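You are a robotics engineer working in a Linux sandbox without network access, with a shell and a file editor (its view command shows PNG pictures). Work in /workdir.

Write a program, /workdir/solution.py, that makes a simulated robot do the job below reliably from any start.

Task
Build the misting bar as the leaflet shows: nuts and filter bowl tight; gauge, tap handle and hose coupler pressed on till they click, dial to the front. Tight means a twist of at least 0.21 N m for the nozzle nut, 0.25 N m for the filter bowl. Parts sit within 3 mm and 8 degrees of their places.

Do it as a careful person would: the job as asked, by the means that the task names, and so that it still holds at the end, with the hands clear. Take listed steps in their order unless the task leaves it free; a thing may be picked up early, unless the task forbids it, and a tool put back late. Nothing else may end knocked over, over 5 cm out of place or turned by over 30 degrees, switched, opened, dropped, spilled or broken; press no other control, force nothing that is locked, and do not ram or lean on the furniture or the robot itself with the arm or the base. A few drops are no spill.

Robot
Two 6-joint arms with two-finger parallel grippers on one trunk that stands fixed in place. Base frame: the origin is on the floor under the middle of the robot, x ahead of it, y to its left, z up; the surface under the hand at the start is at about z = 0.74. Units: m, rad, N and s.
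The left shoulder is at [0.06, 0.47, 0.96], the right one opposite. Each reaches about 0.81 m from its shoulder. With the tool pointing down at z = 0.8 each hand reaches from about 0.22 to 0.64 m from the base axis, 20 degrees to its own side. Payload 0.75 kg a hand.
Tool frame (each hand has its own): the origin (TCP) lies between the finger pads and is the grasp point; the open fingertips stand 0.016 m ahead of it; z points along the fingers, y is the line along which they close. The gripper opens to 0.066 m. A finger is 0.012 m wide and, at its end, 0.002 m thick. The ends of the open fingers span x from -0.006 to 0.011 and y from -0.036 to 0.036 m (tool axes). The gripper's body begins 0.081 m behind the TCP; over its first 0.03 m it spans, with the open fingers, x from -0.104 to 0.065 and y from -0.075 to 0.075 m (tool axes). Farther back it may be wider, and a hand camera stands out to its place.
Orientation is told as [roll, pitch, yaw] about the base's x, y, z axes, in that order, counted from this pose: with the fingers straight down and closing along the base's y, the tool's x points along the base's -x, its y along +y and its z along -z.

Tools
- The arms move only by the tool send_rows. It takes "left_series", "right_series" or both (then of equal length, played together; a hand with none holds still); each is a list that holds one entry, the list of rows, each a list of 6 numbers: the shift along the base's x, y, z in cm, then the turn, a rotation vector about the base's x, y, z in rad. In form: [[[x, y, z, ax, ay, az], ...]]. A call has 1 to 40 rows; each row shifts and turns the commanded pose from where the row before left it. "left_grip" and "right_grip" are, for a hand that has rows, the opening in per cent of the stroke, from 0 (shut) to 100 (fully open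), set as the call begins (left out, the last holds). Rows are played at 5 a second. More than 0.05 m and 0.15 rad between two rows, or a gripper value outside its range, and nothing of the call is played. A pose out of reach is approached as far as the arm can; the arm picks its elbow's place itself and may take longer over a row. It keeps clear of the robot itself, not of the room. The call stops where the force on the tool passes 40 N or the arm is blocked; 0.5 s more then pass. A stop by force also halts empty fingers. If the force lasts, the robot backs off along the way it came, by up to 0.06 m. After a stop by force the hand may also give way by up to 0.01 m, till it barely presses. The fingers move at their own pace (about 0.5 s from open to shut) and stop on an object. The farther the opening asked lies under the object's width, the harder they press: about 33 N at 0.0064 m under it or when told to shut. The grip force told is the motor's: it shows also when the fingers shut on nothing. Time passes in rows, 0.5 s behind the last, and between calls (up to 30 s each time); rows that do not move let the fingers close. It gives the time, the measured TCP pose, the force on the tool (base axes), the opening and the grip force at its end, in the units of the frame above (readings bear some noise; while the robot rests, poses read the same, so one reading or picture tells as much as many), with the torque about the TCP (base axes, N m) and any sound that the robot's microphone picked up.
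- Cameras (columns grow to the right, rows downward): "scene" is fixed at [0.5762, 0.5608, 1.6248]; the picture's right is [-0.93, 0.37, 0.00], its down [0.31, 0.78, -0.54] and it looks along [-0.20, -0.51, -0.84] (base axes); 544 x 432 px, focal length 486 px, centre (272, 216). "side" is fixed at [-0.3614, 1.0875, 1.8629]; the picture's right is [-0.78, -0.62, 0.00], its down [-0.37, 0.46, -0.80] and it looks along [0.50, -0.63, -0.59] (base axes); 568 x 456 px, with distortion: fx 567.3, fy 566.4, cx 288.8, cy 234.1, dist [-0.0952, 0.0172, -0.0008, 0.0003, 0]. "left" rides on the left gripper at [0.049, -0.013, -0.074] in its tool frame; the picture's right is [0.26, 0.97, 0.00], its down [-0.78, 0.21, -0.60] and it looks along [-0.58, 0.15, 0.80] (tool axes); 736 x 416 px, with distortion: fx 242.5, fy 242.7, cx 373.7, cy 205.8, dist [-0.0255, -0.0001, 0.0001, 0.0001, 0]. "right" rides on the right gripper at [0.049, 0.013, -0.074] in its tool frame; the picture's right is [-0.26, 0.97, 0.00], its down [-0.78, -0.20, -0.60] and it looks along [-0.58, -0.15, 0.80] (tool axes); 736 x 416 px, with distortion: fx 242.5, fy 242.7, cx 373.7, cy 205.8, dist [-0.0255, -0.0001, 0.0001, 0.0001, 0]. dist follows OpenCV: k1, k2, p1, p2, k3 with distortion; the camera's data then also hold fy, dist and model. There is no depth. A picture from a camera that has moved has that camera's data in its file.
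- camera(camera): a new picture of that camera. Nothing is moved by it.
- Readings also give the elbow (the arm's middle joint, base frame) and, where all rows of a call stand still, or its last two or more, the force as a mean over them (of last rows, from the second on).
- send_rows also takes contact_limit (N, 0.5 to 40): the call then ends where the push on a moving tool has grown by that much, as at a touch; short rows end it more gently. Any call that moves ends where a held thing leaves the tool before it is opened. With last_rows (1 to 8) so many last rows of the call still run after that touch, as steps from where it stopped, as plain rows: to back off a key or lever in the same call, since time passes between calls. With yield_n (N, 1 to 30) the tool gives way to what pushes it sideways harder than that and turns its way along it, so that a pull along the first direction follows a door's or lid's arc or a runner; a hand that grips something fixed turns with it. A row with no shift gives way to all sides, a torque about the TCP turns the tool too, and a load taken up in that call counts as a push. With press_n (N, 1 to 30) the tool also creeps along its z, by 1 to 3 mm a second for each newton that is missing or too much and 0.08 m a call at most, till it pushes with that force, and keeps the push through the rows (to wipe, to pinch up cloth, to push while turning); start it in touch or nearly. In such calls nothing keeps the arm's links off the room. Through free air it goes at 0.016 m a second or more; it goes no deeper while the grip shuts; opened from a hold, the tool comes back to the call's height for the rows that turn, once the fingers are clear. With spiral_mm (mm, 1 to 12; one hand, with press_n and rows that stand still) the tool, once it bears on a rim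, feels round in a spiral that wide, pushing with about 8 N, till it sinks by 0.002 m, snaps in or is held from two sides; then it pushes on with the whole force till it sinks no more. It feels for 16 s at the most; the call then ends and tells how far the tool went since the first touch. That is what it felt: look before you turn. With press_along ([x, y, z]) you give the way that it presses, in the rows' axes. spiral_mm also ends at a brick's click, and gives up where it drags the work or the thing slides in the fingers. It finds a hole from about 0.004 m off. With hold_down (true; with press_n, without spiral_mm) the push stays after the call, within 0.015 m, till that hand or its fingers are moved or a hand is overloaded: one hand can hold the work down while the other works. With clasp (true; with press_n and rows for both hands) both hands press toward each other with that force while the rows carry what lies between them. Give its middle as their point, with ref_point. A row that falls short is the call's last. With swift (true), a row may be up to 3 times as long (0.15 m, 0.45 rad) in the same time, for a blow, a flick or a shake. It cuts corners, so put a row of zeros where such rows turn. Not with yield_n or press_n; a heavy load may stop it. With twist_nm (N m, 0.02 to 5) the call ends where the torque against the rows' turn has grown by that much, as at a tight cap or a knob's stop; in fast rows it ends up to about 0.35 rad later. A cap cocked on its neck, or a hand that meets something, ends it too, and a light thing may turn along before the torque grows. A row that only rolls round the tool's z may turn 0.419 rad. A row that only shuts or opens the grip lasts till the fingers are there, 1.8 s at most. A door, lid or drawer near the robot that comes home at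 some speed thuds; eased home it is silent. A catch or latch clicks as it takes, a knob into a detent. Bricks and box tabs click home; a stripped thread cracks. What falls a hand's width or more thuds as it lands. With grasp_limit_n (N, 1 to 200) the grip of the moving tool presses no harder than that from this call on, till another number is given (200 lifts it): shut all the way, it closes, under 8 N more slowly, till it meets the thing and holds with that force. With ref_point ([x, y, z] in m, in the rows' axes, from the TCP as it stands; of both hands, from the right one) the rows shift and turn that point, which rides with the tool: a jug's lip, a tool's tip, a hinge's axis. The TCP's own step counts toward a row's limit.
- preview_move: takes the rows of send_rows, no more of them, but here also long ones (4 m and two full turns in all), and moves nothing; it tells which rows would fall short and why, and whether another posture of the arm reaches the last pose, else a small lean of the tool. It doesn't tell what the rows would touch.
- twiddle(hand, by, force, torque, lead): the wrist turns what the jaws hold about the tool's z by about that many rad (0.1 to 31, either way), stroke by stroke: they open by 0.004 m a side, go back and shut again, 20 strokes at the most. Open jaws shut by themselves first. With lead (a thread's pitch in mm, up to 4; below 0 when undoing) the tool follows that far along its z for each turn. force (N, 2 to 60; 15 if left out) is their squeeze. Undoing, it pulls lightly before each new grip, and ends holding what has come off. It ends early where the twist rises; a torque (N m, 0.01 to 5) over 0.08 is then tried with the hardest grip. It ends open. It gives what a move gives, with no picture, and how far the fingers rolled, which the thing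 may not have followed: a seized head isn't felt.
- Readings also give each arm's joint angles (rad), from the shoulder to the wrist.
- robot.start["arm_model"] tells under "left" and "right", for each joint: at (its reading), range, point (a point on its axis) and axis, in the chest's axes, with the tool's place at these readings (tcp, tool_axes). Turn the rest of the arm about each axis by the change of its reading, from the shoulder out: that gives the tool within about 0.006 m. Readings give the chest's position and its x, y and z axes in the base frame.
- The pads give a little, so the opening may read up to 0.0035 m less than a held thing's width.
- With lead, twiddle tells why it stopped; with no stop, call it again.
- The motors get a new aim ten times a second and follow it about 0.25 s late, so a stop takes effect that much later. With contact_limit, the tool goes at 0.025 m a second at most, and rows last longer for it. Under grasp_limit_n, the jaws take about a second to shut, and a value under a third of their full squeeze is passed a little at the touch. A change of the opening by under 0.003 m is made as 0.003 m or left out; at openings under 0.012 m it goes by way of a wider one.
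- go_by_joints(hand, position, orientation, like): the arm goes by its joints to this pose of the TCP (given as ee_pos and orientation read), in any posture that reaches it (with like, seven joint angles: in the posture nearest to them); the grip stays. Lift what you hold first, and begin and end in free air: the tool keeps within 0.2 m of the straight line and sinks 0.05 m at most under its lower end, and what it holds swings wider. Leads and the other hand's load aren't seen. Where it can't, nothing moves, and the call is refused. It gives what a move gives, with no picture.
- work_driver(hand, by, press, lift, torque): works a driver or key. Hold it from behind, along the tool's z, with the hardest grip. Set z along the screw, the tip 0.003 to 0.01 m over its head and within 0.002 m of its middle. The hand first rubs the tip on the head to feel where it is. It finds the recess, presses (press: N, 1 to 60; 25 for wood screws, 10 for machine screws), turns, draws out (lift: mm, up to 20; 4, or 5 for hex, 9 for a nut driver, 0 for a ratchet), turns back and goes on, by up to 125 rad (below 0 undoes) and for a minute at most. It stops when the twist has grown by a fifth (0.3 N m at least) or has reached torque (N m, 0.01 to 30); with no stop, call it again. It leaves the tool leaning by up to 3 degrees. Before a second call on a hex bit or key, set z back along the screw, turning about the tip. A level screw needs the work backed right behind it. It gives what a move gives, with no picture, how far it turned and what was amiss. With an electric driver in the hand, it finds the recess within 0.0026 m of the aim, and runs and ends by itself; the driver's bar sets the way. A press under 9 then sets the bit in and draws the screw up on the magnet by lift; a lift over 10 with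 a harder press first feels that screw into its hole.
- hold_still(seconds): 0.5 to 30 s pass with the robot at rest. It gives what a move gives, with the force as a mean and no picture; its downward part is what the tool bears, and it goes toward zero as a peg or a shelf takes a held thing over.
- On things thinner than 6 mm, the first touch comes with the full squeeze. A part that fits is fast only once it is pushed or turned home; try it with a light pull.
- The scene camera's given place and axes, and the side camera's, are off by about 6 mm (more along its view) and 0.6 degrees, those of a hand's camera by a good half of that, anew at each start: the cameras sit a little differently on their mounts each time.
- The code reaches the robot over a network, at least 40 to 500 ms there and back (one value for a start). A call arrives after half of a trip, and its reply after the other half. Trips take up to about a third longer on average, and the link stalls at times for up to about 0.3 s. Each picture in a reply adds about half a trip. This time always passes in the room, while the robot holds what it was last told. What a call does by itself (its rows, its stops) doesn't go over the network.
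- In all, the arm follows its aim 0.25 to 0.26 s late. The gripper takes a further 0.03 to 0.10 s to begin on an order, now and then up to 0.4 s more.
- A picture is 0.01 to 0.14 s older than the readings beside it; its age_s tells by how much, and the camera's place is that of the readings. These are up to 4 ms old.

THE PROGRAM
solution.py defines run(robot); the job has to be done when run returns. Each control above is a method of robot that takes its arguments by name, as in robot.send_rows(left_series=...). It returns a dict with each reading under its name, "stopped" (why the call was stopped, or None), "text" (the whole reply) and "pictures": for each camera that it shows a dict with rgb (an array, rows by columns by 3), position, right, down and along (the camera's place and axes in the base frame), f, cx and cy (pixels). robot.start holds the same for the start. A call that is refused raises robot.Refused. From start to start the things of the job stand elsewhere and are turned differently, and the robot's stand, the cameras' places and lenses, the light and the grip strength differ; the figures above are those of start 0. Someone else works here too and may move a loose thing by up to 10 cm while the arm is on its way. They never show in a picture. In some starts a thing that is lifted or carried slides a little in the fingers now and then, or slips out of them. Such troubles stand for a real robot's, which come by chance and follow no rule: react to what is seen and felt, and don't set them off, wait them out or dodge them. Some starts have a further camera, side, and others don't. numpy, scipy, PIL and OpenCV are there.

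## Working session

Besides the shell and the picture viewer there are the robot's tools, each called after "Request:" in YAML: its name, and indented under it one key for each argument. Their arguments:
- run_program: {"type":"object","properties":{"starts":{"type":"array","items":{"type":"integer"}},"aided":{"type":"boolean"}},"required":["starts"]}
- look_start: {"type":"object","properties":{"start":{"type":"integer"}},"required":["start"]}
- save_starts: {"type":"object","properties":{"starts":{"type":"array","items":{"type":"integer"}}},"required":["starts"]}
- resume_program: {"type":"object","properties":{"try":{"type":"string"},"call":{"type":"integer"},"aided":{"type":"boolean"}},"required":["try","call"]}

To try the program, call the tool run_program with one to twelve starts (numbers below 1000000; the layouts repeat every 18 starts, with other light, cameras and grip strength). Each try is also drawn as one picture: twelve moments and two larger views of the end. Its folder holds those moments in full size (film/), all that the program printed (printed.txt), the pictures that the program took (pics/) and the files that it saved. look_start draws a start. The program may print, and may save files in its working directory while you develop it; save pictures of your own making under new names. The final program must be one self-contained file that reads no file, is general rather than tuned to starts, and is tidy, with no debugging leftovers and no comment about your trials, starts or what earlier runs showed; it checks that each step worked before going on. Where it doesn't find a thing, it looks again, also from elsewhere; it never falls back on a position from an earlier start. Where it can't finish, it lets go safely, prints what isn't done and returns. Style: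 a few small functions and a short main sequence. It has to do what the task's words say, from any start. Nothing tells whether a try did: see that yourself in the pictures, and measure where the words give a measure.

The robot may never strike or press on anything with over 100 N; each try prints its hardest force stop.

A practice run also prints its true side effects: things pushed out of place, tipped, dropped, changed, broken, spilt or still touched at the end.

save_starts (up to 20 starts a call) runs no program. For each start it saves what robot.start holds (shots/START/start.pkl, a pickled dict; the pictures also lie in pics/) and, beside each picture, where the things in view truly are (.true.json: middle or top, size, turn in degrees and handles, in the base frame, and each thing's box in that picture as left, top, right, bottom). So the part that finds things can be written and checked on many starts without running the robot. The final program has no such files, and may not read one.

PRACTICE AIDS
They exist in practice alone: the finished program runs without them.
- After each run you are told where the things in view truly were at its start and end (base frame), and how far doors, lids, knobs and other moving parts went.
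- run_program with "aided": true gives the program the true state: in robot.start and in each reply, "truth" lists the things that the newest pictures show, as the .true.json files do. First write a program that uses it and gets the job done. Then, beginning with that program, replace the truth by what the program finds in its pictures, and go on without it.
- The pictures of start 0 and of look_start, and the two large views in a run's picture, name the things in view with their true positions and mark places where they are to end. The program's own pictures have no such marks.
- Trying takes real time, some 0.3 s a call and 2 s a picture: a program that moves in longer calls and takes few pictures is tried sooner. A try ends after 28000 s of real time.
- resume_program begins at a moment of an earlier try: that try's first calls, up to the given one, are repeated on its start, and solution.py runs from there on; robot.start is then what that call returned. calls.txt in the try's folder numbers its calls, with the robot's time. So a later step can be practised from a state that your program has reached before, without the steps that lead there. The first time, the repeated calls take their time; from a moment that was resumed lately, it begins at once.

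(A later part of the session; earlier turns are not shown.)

Request:
run_program:
  starts: [114,115,116,117,118,119,120,121,122,123,124,125]

```text
start 114: the program ran to its end; ended at 1896 s after 993 calls; force stops 0; side effects: none; picture: runs/044_start114/film.png
truly, at the start (base frame, m): misting manifold middle [0.495, -0.03, 0.78], turned -90.0 degrees; tip strainer middle [0.325, 0.332, 0.762], turned 145.0 degrees; misting nozzle middle [0.315, 0.394, 0.76], turned -162.0 degrees; tip strainer middle [0.395, 0.218, 0.756], turned -45.0 degrees; misting nozzle middle [0.582, 0.257, 0.76], turned 30.0 degrees; tip strainer middle [0.363, 0.225, 0.762], turned 171.0 degrees; misting nozzle middle [0.434, 0.405, 0.76], turned -99.0 degrees; tip strainer middle [0.306, 0.233, 0.762], turned 100.0 degrees; misting nozzle middle [0.565, 0.209, 0.76], turned 174.0 degrees; sealing ring middle [0.465, -0.33, 0.759], turned -90.0 degrees; filter screen middle [0.505, -0.41, 0.775], turned 175.0 degrees; nozzle nut middle [0.399, 0.355, 0.761], turned 14.0 degrees; nozzle nut middle [0.509, 0.368, 0.761], turned -158.0 degrees; nozzle nut middle [0.343, 0.284, 0.761], turned -81.0 degrees; nozzle nut middle [0.588, 0.383, 0.761], turned 60.0 degrees; filter bowl middle [0.555, -0.33, 0.776], turned -90.0 degrees
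truly, at the end (base frame, m): misting manifold middle [0.493, -0.029, 0.78], turned -90.0 degrees; tip strainer middle [0.493, 0.125, 0.803], turned 129.0 degrees; misting nozzle middle [0.492, 0.183, 0.823], turned -179.0 degrees; tip strainer middle [0.493, 0.009, 0.803], turned -46.0 degrees; misting nozzle middle [0.493, 0.009, 0.823], turned -120.0 degrees; tip strainer middle [0.492, 0.067, 0.803], turned -145.0 degrees; misting nozzle middle [0.492, 0.068, 0.823], turned -131.0 degrees; tip strainer middle [0.491, 0.183, 0.803], turned 115.0 degrees; misting nozzle middle [0.492, 0.126, 0.823], turned -171.0 degrees; sealing ring middle [0.494, -0.063, 0.796], turned -56.0 degrees; filter screen middle [0.494, -0.064, 0.821], turned -139.0 degrees; nozzle nut middle [0.493, 0.067, 0.811], turned -5.0 degrees; nozzle nut middle [0.492, 0.183, 0.811], turned 157.0 degrees; nozzle nut middle [0.493, 0.009, 0.811], turned -59.0 degrees; nozzle nut middle [0.492, 0.125, 0.811], turned 14.0 degrees; filter bowl middle [0.493, -0.064, 0.826], turned -84.0 degrees
the blue nozzle is not where it was seen
The misting bar is built.

start 115: the program ran to its end; ended at 1623 s after 877 calls; force stops 0; side effects: none; picture: runs/044_start115/film.png
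truly, at the start (base frame, m): misting manifold middle [0.495, 0.02, 0.78], turned -90.0 degrees; tip strainer middle [0.48, 0.401, 0.762], turned -153.0 degrees; misting nozzle middle [0.321, 0.253, 0.76], turned -92.0 degrees; tip strainer middle [0.321, 0.458, 0.762], turned 46.0 degrees; misting nozzle middle [0.49, 0.362, 0.764], turned -90.0 degrees; tip strainer middle [0.312, 0.314, 0.762], turned -33.0 degrees; misting nozzle middle [0.533, 0.391, 0.76], turned -148.0 degrees; tip strainer middle [0.599, 0.311, 0.762], turned -69.0 degrees; misting nozzle middle [0.6, 0.364, 0.76], turned -5.0 degrees; sealing ring middle [0.465, -0.28, 0.759], turned -90.0 degrees; filter screen middle [0.473, -0.414, 0.775], turned -78.0 degrees; nozzle nut middle [0.374, 0.391, 0.761], turned 56.0 degrees; nozzle nut middle [0.43, 0.422, 0.761], turned -90.0 degrees; nozzle nut middle [0.364, 0.444, 0.761], turned -5.0 degrees; nozzle nut middle [0.554, 0.447, 0.761], turned 77.0 degrees; filter bowl middle [0.555, -0.28, 0.776], turned -90.0 degrees
truly, at the end (base frame, m): misting manifold middle [0.493, 0.021, 0.78], turned -90.0 degrees; tip strainer middle [0.491, 0.233, 0.803], turned -168.0 degrees; misting nozzle middle [0.491, 0.233, 0.823], turned -78.0 degrees; tip strainer middle [0.492, 0.117, 0.803], turned 1.0 degrees; misting nozzle middle [0.491, 0.175, 0.823], turned -121.0 degrees; tip strainer middle [0.491, 0.175, 0.803], turned -48.0 degrees; misting nozzle middle [0.492, 0.118, 0.823], turned -119.0 degrees; tip strainer middle [0.493, 0.059, 0.803], turned -95.0 degrees; misting nozzle middle [0.492, 0.059, 0.823], turned -37.0 degrees; sealing ring middle [0.493, -0.014, 0.796], turned -43.0 degrees; filter screen middle [0.494, -0.014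, 0.821], turned -16.0 degrees; nozzle nut middle [0.492, 0.059, 0.811], turned 81.0 degrees; nozzle nut middle [0.491, 0.233, 0.811], turned -121.0 degrees; nozzle nut middle [0.492, 0.117, 0.811], turned -67.0 degrees; nozzle nut middle [0.491, 0.175, 0.811], turned 18.0 degrees; filter bowl middle [0.493, -0.014, 0.826], turned -69.0 degrees
The misting bar is built.

start 116: the program ran to its end; ended at 2014 s after 874 calls; force stops 0; side effects: none; picture: runs/044_start116/film.png
truly, at the start (base frame, m): misting manifold middle [0.495, 0.07, 0.78], turned -90.0 degrees; tip strainer middle [0.328, 0.378, 0.756], turned 70.0 degrees; misting nozzle middle [0.437, 0.459, 0.76], turned 144.0 degrees; tip strainer middle [0.402, 0.385, 0.762], turned -56.0 degrees; misting nozzle middle [0.501, 0.388, 0.76], turned 143.0 degrees; tip strainer middle [0.305, 0.387, 0.762], turned 101.0 degrees; misting nozzle middle [0.425, 0.504, 0.76], turned -97.0 degrees; tip strainer middle [0.308, 0.462, 0.762], turned 58.0 degrees; misting nozzle middle [0.59, 0.38, 0.76], turned -5.0 degrees; sealing ring middle [0.465, -0.23, 0.759], turned -90.0 degrees; filter screen middle [0.573, -0.353, 0.775], turned -91.0 degrees; nozzle nut middle [0.315, 0.509, 0.761], turned 109.0 degrees; nozzle nut middle [0.499, 0.468, 0.761], turned -148.0 degrees; nozzle nut middle [0.405, 0.301, 0.761], turned 1.0 degrees; nozzle nut middle [0.55, 0.472, 0.761], turned -90.0 degrees; filter bowl middle [0.555, -0.23, 0.776], turned -90.0 degrees
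truly, at the end (base frame, m): misting manifold middle [0.494, 0.07, 0.78], turned -90.0 degrees; tip strainer middle [0.494, 0.108, 0.803], turned -66.0 degrees; misting nozzle middle [0.494, 0.166, 0.823], turned 112.0 degrees; tip strainer middle [0.493, 0.225, 0.803], turned 4.0 degrees; misting nozzle middle [0.493, 0.225, 0.823], turned -158.0 degrees; tip strainer middle [0.494, 0.166, 0.803], turned 85.0 degrees; misting nozzle middle [0.492, 0.283, 0.823], turned -130.0 degrees; tip strainer middle [0.492, 0.282, 0.803], turned 25.0 degrees; misting nozzle middle [0.495, 0.108, 0.823], turned -51.0 degrees; sealing ring middle [0.494, 0.035, 0.796], turned -44.0 degrees; filter screen middle [0.495, 0.036, 0.821], turned -135.0 degrees; nozzle nut middle [0.494, 0.108, 0.811], turned 140.0 degrees; nozzle nut middle [0.493, 0.224, 0.811], turned 167.0 degrees; nozzle nut middle [0.493, 0.166, 0.811], turned -14.0 degrees; nozzle nut middle [0.493, 0.282, 0.811], turned -135.0 degrees; filter bowl middle [0.494, 0.035, 0.826], turned -54.0 degrees
the tip strainer was missed
The misting bar is built.

start 117: the program ran to its end; ended at 1837 s after 981 calls; force stops 0; side effects: none; picture: runs/044_start117/film.png
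truly, at the start (base frame, m): misting manifold middle [0.495, -0.03, 0.78], turned -90.0 degrees; tip strainer middle [0.418, 0.211, 0.762], turned -122.0 degrees; misting nozzle middle [0.426, 0.288, 0.759], turned 146.0 degrees; tip strainer middle [0.451, 0.386, 0.762], turned 41.0 degrees; misting nozzle middle [0.375, 0.214, 0.76], turned -175.0 degrees; tip strainer middle [0.429, 0.338, 0.762], turned 107.0 degrees; misting nozzle middle [0.319, 0.29, 0.76], turned -61.0 degrees; tip strainer middle [0.352, 0.334, 0.762], turned 8.0 degrees; misting nozzle middle [0.34, 0.404, 0.76], turned 32.0 degrees; sealing ring middle [0.465, -0.33, 0.759], turned -90.0 degrees; filter screen middle [0.542, -0.513, 0.767], turned -149.0 degrees; nozzle nut middle [0.312, 0.215, 0.761], turned 33.0 degrees; nozzle nut middle [0.597, 0.325, 0.761], turned -111.0 degrees; nozzle nut middle [0.58, 0.404, 0.761], turned -156.0 degrees; nozzle nut middle [0.387, 0.395, 0.761], turned 136.0 degrees; filter bowl middle [0.293, -0.27, 0.776], turned 143.0 degrees
truly, at the end (base frame, m): misting manifold middle [0.493, -0.028, 0.78], turned -90.0 degrees; tip strainer middle [0.492, 0.126, 0.803], turned -123.0 degrees; misting nozzle middle [0.492, 0.068, 0.823], turned 177.0 degrees; tip strainer middle [0.493, 0.067, 0.803], turned 9.0 degrees; misting nozzle middle [0.492, 0.126, 0.823], turned -147.0 degrees; tip strainer middle [0.492, 0.184, 0.803], turned 93.0 degrees; misting nozzle middle [0.492, 0.184, 0.823], turned -63.0 degrees; tip strainer middle [0.493, 0.01, 0.803], turned -113.0 degrees; misting nozzle middle [0.493, 0.01, 0.823], turned -106.0 degrees; sealing ring middle [0.494, -0.063, 0.796], turned -72.0 degrees; filter screen middle [0.494, -0.063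, 0.821], turned -103.0 degrees; nozzle nut middle [0.492, 0.184, 0.811], turned 32.0 degrees; nozzle nut middle [0.493, 0.01, 0.811], turned -164.0 degrees; nozzle nut middle [0.492, 0.126, 0.811], turned 160.0 degrees; nozzle nut middle [0.493, 0.068, 0.811], turned 44.0 degrees; filter bowl middle [0.493, -0.063, 0.826], turned 120.0 degrees
The misting bar is built.

start 118: the program ran to its end; ended at 1661 s after 946 calls; force stops 0; side effects: none; picture: runs/044_start118/film.png
truly, at the start (base frame, m): misting manifold middle [0.495, -0.03, 0.78], turned -90.0 degrees; tip strainer middle [0.318, 0.202, 0.762], turned 168.0 degrees; misting nozzle middle [0.586, 0.389, 0.76], turned 152.0 degrees; tip strainer middle [0.365, 0.288, 0.761], turned 123.0 degrees; misting nozzle middle [0.357, 0.35, 0.76], turned -164.0 degrees; tip strainer middle [0.538, 0.365, 0.762], turned -70.0 degrees; misting nozzle middle [0.581, 0.276, 0.76], turned -131.0 degrees; tip strainer middle [0.418, 0.38, 0.762], turned -166.0 degrees; misting nozzle middle [0.491, 0.312, 0.764], turned 111.0 degrees; sealing ring middle [0.465, -0.33, 0.759], turned -90.0 degrees; filter screen middle [0.527, -0.396, 0.775], turned -62.0 degrees; nozzle nut middle [0.359, 0.404, 0.761], turned -171.0 degrees; nozzle nut middle [0.303, 0.259, 0.761], turned -106.0 degrees; nozzle nut middle [0.305, 0.362, 0.761], turned -13.0 degrees; nozzle nut middle [0.465, 0.39, 0.761], turned 54.0 degrees; filter bowl middle [0.322, -0.276, 0.776], turned -108.0 degrees
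truly, at the end (base frame, m): misting manifold middle [0.493, -0.029, 0.78], turned -90.0 degrees; misting nozzle middle [0.492, 0.183, 0.823], turned 152.0 degrees; tip strainer middle [0.493, 0.067, 0.803], turned -29.0 degrees; misting nozzle middle [0.491, 0.125, 0.823], turned 180.0 degrees; tip strainer middle [0.492, 0.182, 0.803], turned -86.0 degrees; misting nozzle middle [0.492, 0.067, 0.823], turned 152.0 degrees; tip strainer middle [0.493, 0.008, 0.803], turned 120.0 degrees; misting nozzle middle [0.493, 0.008, 0.823], turned 122.0 degrees; sealing ring middle [0.493, -0.064, 0.796], turned -64.0 degrees; filter screen middle [0.493, -0.064, 0.821], turned -31.0 degrees; nozzle nut middle [0.492, 0.125, 0.811], turned 145.0 degrees; nozzle nut middle [0.493, 0.067, 0.811], turned -94.0 degrees; nozzle nut middle [0.493, 0.009, 0.811], turned 145.0 degrees; nozzle nut middle [0.492, 0.183, 0.811], turned 25.0 degrees; filter bowl middle [0.493, -0.064, 0.826], turned -132.0 degrees; pressure gauge middle [0.494, -0.134, 0.821], turned -89.0 degrees
the tip strainer is not where it was seen
The misting bar is built.

start 119: the program ran to its end; ended at 1951 s after 887 calls; force stops 0; side effects: none; picture: runs/044_start119/film.png
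truly, at the start (base frame, m): misting manifold middle [0.495, 0.02, 0.78], turned -90.0 degrees; tip strainer middle [0.533, 0.429, 0.762], turned -46.0 degrees; misting nozzle middle [0.565, 0.396, 0.756], turned 0.0 degrees; tip strainer middle [0.494, 0.337, 0.76], turned 172.0 degrees; misting nozzle middle [0.427, 0.443, 0.76], turned 175.0 degrees; tip strainer middle [0.579, 0.331, 0.762], turned 108.0 degrees; misting nozzle middle [0.486, 0.419, 0.76], turned 135.0 degrees; tip strainer middle [0.578, 0.266, 0.762], turned 79.0 degrees; misting nozzle middle [0.532, 0.338, 0.759], turned -97.0 degrees; sealing ring middle [0.465, -0.28, 0.759], turned -90.0 degrees; filter screen middle [0.544, -0.455, 0.753], turned 180.0 degrees; nozzle nut middle [0.302, 0.253, 0.761], turned 77.0 degrees; nozzle nut middle [0.317, 0.346, 0.761], turned 8.0 degrees; nozzle nut middle [0.318, 0.405, 0.761], turned 96.0 degrees; nozzle nut middle [0.375, 0.436, 0.761], turned -176.0 degrees; filter bowl middle [0.31, -0.254, 0.776], turned 138.0 degrees
truly, at the end (base frame, m): misting manifold middle [0.493, 0.02, 0.78], turned -90.0 degrees; tip strainer middle [0.492, 0.232, 0.803], turned -78.0 degrees; misting nozzle middle [0.493, 0.117, 0.823], turned -52.0 degrees; tip strainer middle [0.492, 0.058, 0.803], turned 29.0 degrees; misting nozzle middle [0.492, 0.174, 0.823], turned 143.0 degrees; tip strainer middle [0.492, 0.174, 0.803], turned 167.0 degrees; misting nozzle middle [0.492, 0.232, 0.823], turned 119.0 degrees; misting nozzle middle [0.492, 0.058, 0.823], turned 3.0 degrees; sealing ring middle [0.492, -0.015, 0.796], turned -70.0 degrees; filter screen middle [0.494, -0.015, 0.821], turned -12.0 degrees; nozzle nut middle [0.492, 0.174, 0.811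], turned 87.0 degrees; nozzle nut middle [0.493, 0.116, 0.811], turned -21.0 degrees; nozzle nut middle [0.492, 0.232, 0.811], turned 62.0 degrees; nozzle nut middle [0.493, 0.058, 0.811], turned 164.0 degrees; filter bowl middle [0.493, -0.015, 0.826], turned -18.0 degrees; pressure gauge middle [0.493, -0.085, 0.821], turned -89.0 degrees
The misting bar is built.

start 120: the program ran to its end; ended at 1694 s after 926 calls; force stops 0; side effects: none; picture: runs/044_start120/film.png
truly, at the start (base frame, m): misting manifold middle [0.495, -0.08, 0.78], turned -90.0 degrees; tip strainer middle [0.41, 0.353, 0.762], turned 176.0 degrees; misting nozzle middle [0.426, 0.3, 0.756], turned -169.0 degrees; tip strainer middle [0.594, 0.183, 0.762], turned -65.0 degrees; misting nozzle middle [0.503, 0.288, 0.76], turned 99.0 degrees; tip strainer middle [0.386, 0.237, 0.762], turned -1.0 degrees; misting nozzle middle [0.312, 0.264, 0.76], turned 38.0 degrees; tip strainer middle [0.55, 0.205, 0.765], turned -90.0 degrees; misting nozzle middle [0.37, 0.291, 0.76], turned -63.0 degrees; sealing ring middle [0.465, -0.38, 0.759], turned -90.0 degrees; filter screen middle [0.538, -0.504, 0.775], turned 43.0 degrees; nozzle nut middle [0.555, 0.326, 0.761], turned -59.0 degrees; nozzle nut middle [0.599, 0.268, 0.761], turned 35.0 degrees; nozzle nut middle [0.369, 0.159, 0.761], turned -103.0 degrees; nozzle nut middle [0.302, 0.312, 0.761], turned -159.0 degrees; filter bowl middle [0.323, -0.432, 0.776], turned -41.0 degrees
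truly, at the end (base frame, m): misting manifold middle [0.493, -0.08, 0.78], turned -90.0 degrees; tip strainer middle [0.492, 0.132, 0.803], turned 147.0 degrees; misting nozzle middle [0.492, 0.016, 0.823], turned 43.0 degrees; tip strainer middle [0.492, 0.016, 0.803], turned -81.0 degrees; misting nozzle middle [0.493, -0.042, 0.823], turned -37.0 degrees; tip strainer middle [0.492, 0.075, 0.803], turned 31.0 degrees; misting nozzle middle [0.492, 0.132, 0.823], turned 35.0 degrees; tip strainer middle [0.493, -0.042, 0.803], turned -135.0 degrees; misting nozzle middle [0.492, 0.074, 0.823], turned -47.0 degrees; sealing ring middle [0.494, -0.115, 0.796], turned -16.0 degrees; filter screen middle [0.493, -0.116, 0.821], turned 88.0 degrees; nozzle nut middle [0.492, 0.132, 0.811], turned -105.0 degrees; nozzle nut middle [0.492, 0.016, 0.811], turned -20.0 degrees; nozzle nut middle [0.492, 0.074, 0.811], turned -91.0 degrees; nozzle nut middle [0.493, -0.042, 0.811], turned 72.0 degrees; filter bowl middle [0.493, -0.115, 0.826], turned 87.0 degrees
the right arm was stopped: stopped in row 17 (right hand): the held thing left the tool; the commanded pose is now the measured one
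The misting bar is built.

start 121: the program ran to its end; ended at 1739 s after 980 calls; force stops 0; side effects: none; picture: runs/044_start121/film.png
truly, at the start (base frame, m): misting manifold middle [0.484, -0.126, 0.78], turned -90.0 degrees; tip strainer middle [0.323, 0.12, 0.762], turned 56.0 degrees; misting nozzle middle [0.351, 0.289, 0.76], turned -4.0 degrees; tip strainer middle [0.518, 0.265, 0.762], turned -85.0 degrees; misting nozzle middle [0.412, 0.125, 0.76], turned -2.0 degrees; tip strainer middle [0.469, 0.283, 0.762], turned -112.0 degrees; misting nozzle middle [0.375, 0.108, 0.76], turned -116.0 degrees; tip strainer middle [0.571, 0.134, 0.762], turned 81.0 degrees; misting nozzle middle [0.36, 0.252, 0.756], turned 55.0 degrees; sealing ring middle [0.453, -0.426, 0.759], turned -90.0 degrees; filter screen middle [0.558, -0.616, 0.767], turned 118.0 degrees; nozzle nut middle [0.566, 0.302, 0.761], turned 66.0 degrees; nozzle nut middle [0.419, 0.276, 0.761], turned -90.0 degrees; nozzle nut middle [0.581, 0.199, 0.761], turned 169.0 degrees; nozzle nut middle [0.308, 0.282, 0.761], turned -11.0 degrees; filter bowl middle [0.305, -0.44, 0.776], turned 180.0 degrees
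truly, at the end (base frame, m): misting manifold middle [0.481, -0.126, 0.78], turned -90.0 degrees; misting nozzle middle [0.48, -0.03, 0.823], turned 128.0 degrees; tip strainer middle [0.481, -0.089, 0.803], turned -28.0 degrees; misting nozzle middle [0.48, 0.028, 0.823], turned 41.0 degrees; tip strainer middle [0.481, 0.085, 0.803], turned -124.0 degrees; misting nozzle middle [0.48, 0.085, 0.823], turned -117.0 degrees; tip strainer middle [0.48, 0.027, 0.803], turned 66.0 degrees; misting nozzle middle [0.481, -0.089, 0.823], turned 167.0 degrees; sealing ring middle [0.483, -0.161, 0.796], turned -42.0 degrees; filter screen middle [0.482, -0.161, 0.821], turned 169.0 degrees; nozzle nut middle [0.481, 0.028, 0.811], turned 14.0 degrees; nozzle nut middle [0.48, 0.086, 0.811], turned -135.0 degrees; nozzle nut middle [0.481, -0.03, 0.811], turned 163.0 degrees; nozzle nut middle [0.481, -0.088, 0.811], turned -145.0 degrees; filter bowl middle [0.482, -0.161, 0.826], turned -159.0 degrees; pressure gauge middle [0.482, -0.231, 0.821], turned -90.0 degrees
the manifold is not where it was seen
The misting bar is built.

start 122: the program ran to its end; ended at 1742 s after 996 calls; force stops 0; side effects: none; picture: runs/044_start122/film.png
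truly, at the start (base frame, m): misting manifold middle [0.545, -0.08, 0.78], turned -90.0 degrees; tip strainer middle [0.42, 0.205, 0.765], turned -90.0 degrees; misting nozzle middle [0.48, 0.328, 0.76], turned -26.0 degrees; tip strainer middle [0.381, 0.32, 0.762], turned -106.0 degrees; misting nozzle middle [0.637, 0.154, 0.76], turned -133.0 degrees; tip strainer middle [0.589, 0.237, 0.76], turned -145.0 degrees; misting nozzle middle [0.443, 0.168, 0.76], turned -6.0 degrees; tip strainer middle [0.439, 0.303, 0.762], turned 39.0 degrees; misting nozzle middle [0.646, 0.26, 0.76], turned 145.0 degrees; sealing ring middle [0.515, -0.38, 0.759], turned -90.0 degrees; filter screen middle [0.605, -0.493, 0.775], turned -21.0 degrees; nozzle nut middle [0.363, 0.214, 0.761], turned 125.0 degrees; nozzle nut middle [0.362, 0.274, 0.761], turned -18.0 degrees; nozzle nut middle [0.54, 0.322, 0.761], turned -90.0 degrees; nozzle nut middle [0.642, 0.353, 0.761], turned 20.0 degrees; filter bowl middle [0.629, -0.387, 0.776], turned -91.0 degrees
truly, at the end (base frame, m): misting manifold middle [0.543, -0.079, 0.78], turned -90.0 degrees; tip strainer middle [0.543, -0.041, 0.803], turned 166.0 degrees; misting nozzle middle [0.543, 0.133, 0.823], turned -42.0 degrees; tip strainer middle [0.543, 0.075, 0.803], turned 103.0 degrees; misting nozzle middle [0.543, -0.041, 0.823], turned -121.0 degrees; tip strainer middle [0.543, 0.017, 0.803], turned 87.0 degrees; misting nozzle middle [0.543, 0.017, 0.823], turned -112.0 degrees; tip strainer middle [0.543, 0.133, 0.803], turned 39.0 degrees; misting nozzle middle [0.543, 0.075, 0.823], turned 112.0 degrees; sealing ring middle [0.544, -0.115, 0.796], turned -46.0 degrees; filter screen middle [0.543, -0.114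, 0.821], turned 10.0 degrees; nozzle nut middle [0.543, -0.041, 0.811], turned -5.0 degrees; nozzle nut middle [0.543, 0.133, 0.811], turned -169.0 degrees; nozzle nut middle [0.543, 0.017, 0.811], turned -23.0 degrees; nozzle nut middle [0.543, 0.075, 0.811], turned -33.0 degrees; filter bowl middle [0.544, -0.114, 0.826], turned -84.0 degrees
the nozzle nut is not where it was seen
The misting bar is built.

start 123: the program ran to its end; ended at 1864 s after 1042 calls; force stops 0; side effects: none; picture: runs/044_start123/film.png
truly, at the start (base frame, m): misting manifold middle [0.536, -0.067, 0.78], turned -92.0 degrees; tip strainer middle [0.577, 0.355, 0.762], turned 180.0 degrees; misting nozzle middle [0.38, 0.258, 0.756], turned -73.0 degrees; tip strainer middle [0.362, 0.191, 0.762], turned 144.0 degrees; misting nozzle middle [0.645, 0.325, 0.76], turned -43.0 degrees; tip strainer middle [0.374, 0.32, 0.762], turned 64.0 degrees; misting nozzle middle [0.563, 0.25, 0.759], turned 160.0 degrees; tip strainer middle [0.637, 0.175, 0.762], turned 70.0 degrees; misting nozzle middle [0.582, 0.306, 0.76], turned 26.0 degrees; sealing ring middle [0.497, -0.366, 0.759], turned -92.0 degrees; filter screen middle [0.621, -0.557, 0.767], turned -91.0 degrees; nozzle nut middle [0.437, 0.171, 0.761], turned 156.0 degrees; nozzle nut middle [0.484, 0.337, 0.761], turned -92.0 degrees; nozzle nut middle [0.534, 0.356, 0.761], turned 28.0 degrees; nozzle nut middle [0.652, 0.279, 0.761], turned 83.0 degrees; filter bowl middle [0.609, -0.383, 0.776], turned 172.0 degrees
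truly, at the end (base frame, m): misting manifold middle [0.533, -0.066, 0.78], turned -91.0 degrees; tip strainer middle [0.537, 0.088, 0.803], turned 150.0 degrees; misting nozzle middle [0.536, 0.03, 0.823], turned 160.0 degrees; misting nozzle middle [0.537, 0.088, 0.823], turned -75.0 degrees; tip strainer middle [0.534, -0.028, 0.803], turned -160.0 degrees; misting nozzle middle [0.539, 0.146, 0.823], turned 136.0 degrees; tip strainer middle [0.536, 0.03, 0.803], turned 53.0 degrees; misting nozzle middle [0.535, -0.028, 0.823], turned 70.0 degrees; sealing ring middle [0.533, -0.1, 0.796], turned -60.0 degrees; filter screen middle [0.533, -0.101, 0.821], turned -31.0 degrees; nozzle nut middle [0.534, -0.028, 0.811], turned 28.0 degrees; nozzle nut middle [0.537, 0.088, 0.811], turned -137.0 degrees; nozzle nut middle [0.539, 0.146, 0.811], turned -1.0 degrees; nozzle nut middle [0.536, 0.03, 0.811], turned 31.0 degrees; filter bowl middle [0.532, -0.101, 0.826], turned -152.0 degrees; pressure gauge middle [0.531, -0.171, 0.821], turned -91.0 degrees
The misting bar is built.

start 124: the program ran to its end; ended at 1923 s after 920 calls; force stops 0; side effects: none; picture: runs/044_start124/film.png
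truly, at the start (base frame, m): misting manifold middle [0.495, -0.03, 0.78], turned -90.0 degrees; tip strainer middle [0.37, 0.255, 0.765], turned -90.0 degrees; misting nozzle middle [0.355, 0.288, 0.759], turned 4.0 degrees; tip strainer middle [0.598, 0.404, 0.762], turned 35.0 degrees; misting nozzle middle [0.546, 0.464, 0.748], turned 48.0 degrees; tip strainer middle [0.313, 0.33, 0.762], turned 67.0 degrees; misting nozzle middle [0.315, 0.234, 0.76], turned 170.0 degrees; tip strainer middle [0.47, 0.29, 0.762], turned -178.0 degrees; misting nozzle middle [0.59, 0.364, 0.76], turned 158.0 degrees; sealing ring middle [0.465, -0.33, 0.759], turned -90.0 degrees; filter screen middle [0.491, -0.492, 0.767], turned -140.0 degrees; nozzle nut middle [0.435, 0.367, 0.761], turned 73.0 degrees; nozzle nut middle [0.406, 0.208, 0.761], turned -125.0 degrees; nozzle nut middle [0.367, 0.368, 0.761], turned 127.0 degrees; nozzle nut middle [0.502, 0.401, 0.761], turned 67.0 degrees; filter bowl middle [0.325, -0.328, 0.776], turned -178.0 degrees
truly, at the end (base frame, m): misting manifold middle [0.493, -0.029, 0.78], turned -90.0 degrees; tip strainer middle [0.493, 0.067, 0.803], turned -106.0 degrees; misting nozzle middle [0.493, 0.067, 0.823], turned 55.0 degrees; tip strainer middle [0.493, 0.009, 0.803], turned -3.0 degrees; misting nozzle middle [0.493, 0.009, 0.823], turned 88.0 degrees; tip strainer middle [0.492, 0.183, 0.803], turned 67.0 degrees; misting nozzle middle [0.491, 0.183, 0.823], turned -177.0 degrees; tip strainer middle [0.492, 0.125, 0.803], turned -149.0 degrees; misting nozzle middle [0.492, 0.125, 0.823], turned 82.0 degrees; sealing ring middle [0.494, -0.063, 0.796], turned -36.0 degrees; filter screen middle [0.493, -0.065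, 0.821], turned -94.0 degrees; nozzle nut middle [0.492, 0.183, 0.811], turned 42.0 degrees; nozzle nut middle [0.493, 0.067, 0.811], turned -130.0 degrees; nozzle nut middle [0.493, 0.009, 0.811], turned -61.0 degrees; nozzle nut middle [0.492, 0.125, 0.811], turned 20.0 degrees; filter bowl middle [0.493, -0.064, 0.826], turned 158.0 degrees
the tip strainer is not where it was seen
The misting bar is built.

start 125: the program ran to its end; ended at 1821 s after 1008 calls; force stops 0; side effects: none; picture: runs/044_start125/film.png
truly, at the start (base frame, m): misting manifold middle [0.545, -0.08, 0.78], turned -90.0 degrees; tip strainer middle [0.477, 0.239, 0.762], turned 178.0 degrees; misting nozzle middle [0.4, 0.16, 0.76], turned 79.0 degrees; tip strainer middle [0.45, 0.335, 0.762], turned -149.0 degrees; misting nozzle middle [0.502, 0.345, 0.76], turned 80.0 degrees; tip strainer middle [0.65, 0.17, 0.762], turned 18.0 degrees; misting nozzle middle [0.374, 0.214, 0.76], turned 159.0 degrees; tip strainer middle [0.461, 0.287, 0.762], turned -1.0 degrees; misting nozzle middle [0.366, 0.26, 0.76], turned 118.0 degrees; sealing ring middle [0.515, -0.38, 0.759], turned -90.0 degrees; filter screen middle [0.517, -0.556, 0.767], turned 141.0 degrees; nozzle nut middle [0.643, 0.267, 0.761], turned -100.0 degrees; nozzle nut middle [0.545, 0.336, 0.761], turned -81.0 degrees; nozzle nut middle [0.369, 0.323, 0.761], turned 42.0 degrees; nozzle nut middle [0.638, 0.353, 0.761], turned -171.0 degrees; filter bowl middle [0.605, -0.38, 0.776], turned -90.0 degrees
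truly, at the end (base frame, m): misting manifold middle [0.543, -0.079, 0.78], turned -90.0 degrees; tip strainer middle [0.542, 0.075, 0.803], turned -153.0 degrees; misting nozzle middle [0.542, 0.133, 0.823], turned 76.0 degrees; tip strainer middle [0.543, -0.041, 0.803], turned -60.0 degrees; misting nozzle middle [0.542, 0.075, 0.823], turned 93.0 degrees; tip strainer middle [0.543, 0.018, 0.803], turned 16.0 degrees; misting nozzle middle [0.543, 0.017, 0.823], turned 37.0 degrees; tip strainer middle [0.542, 0.133, 0.803], turned -15.0 degrees; misting nozzle middle [0.543, -0.041, 0.823], turned 38.0 degrees; sealing ring middle [0.544, -0.115, 0.796], turned -69.0 degrees; filter screen middle [0.543, -0.113, 0.821], turned 172.0 degrees; nozzle nut middle [0.543, 0.075, 0.811], turned -166.0 degrees; nozzle nut middle [0.543, 0.017, 0.811], turned -46.0 degrees; nozzle nut middle [0.543, -0.041, 0.811], turned 139.0 degrees; nozzle nut middle [0.543, 0.133, 0.811], turned 131.0 degrees; filter bowl middle [0.543, -0.114, 0.826], turned -84.0 degrees
the left arm was stopped: stopped in row 8 (left hand): the held thing left the tool; the commanded pose is now the measured one
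The misting bar is built.
```

```bash
cd /workdir && cat tmp/ends.py; python tmp/ends.py 044; ls runs/044_start114; ls runs/044_start114/film
```

```text
import sys,glob,cv2,numpy as np,os,re
run=sys.argv[1]; ims=[]; sc=[]
for d in sorted(glob.glob(f'/workdir/runs/{run}_start*'),key=lambda d:int(d.split('start')[-1])):
    fs=sorted(glob.glob(d+'/pics/*_right.png'),key=lambda f:int(os.path.basename(f).split('_')[0]))
    im=cv2.imread(fs[-1])[20:330,160:640]; cv2.putText(im,d.split('start')[-1],(4,18),0,.6,(0,255,255),2); ims.append(im)
    f=sorted(glob.glob(d+'/film/11_*'))[0]; s=cv2.imread(f)
    hsv=cv2.cvtColor(s,cv2.COLOR_BGR2HSV)
    sc.append((s,d.split('start')[-1]))
while len(ims)%3: ims.append(ims[0]*0)
cv2.imwrite('/workdir/tmp/a.png',np.vstack([np.hstack(ims[i:i+3]) for i in range(0,len(ims),3)]))
out=[]
for s,n in sc:
    h,w=s.shape[:2]; c=cv2.resize(s[int(h*.22):int(h*.72),int(w*.3):int(w*.75)],(480,420),interpolation=cv2.INTER_CUBIC); cv2.putText(c,n,(4,18),0,.6,(0,255,255),2); out.append(c)
while len(out)%4: out.append(out[0]*0)
cv2.imwrite('/workdir/tmp/b.png',np.vstack([np.hstack(out[i:i+4]) for i in range(0,len(out),4)]))
calls.txt
film
film.png
pics
printed.txt
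solution.py
00_0s.png
01_50s.png
02_143s.png
03_198s.png
04_276s.png
05_459s.png
06_648s.png
07_992s.png
08_1158s.png
09_1354s.png
10_1671s.png
11_1896s.png
```

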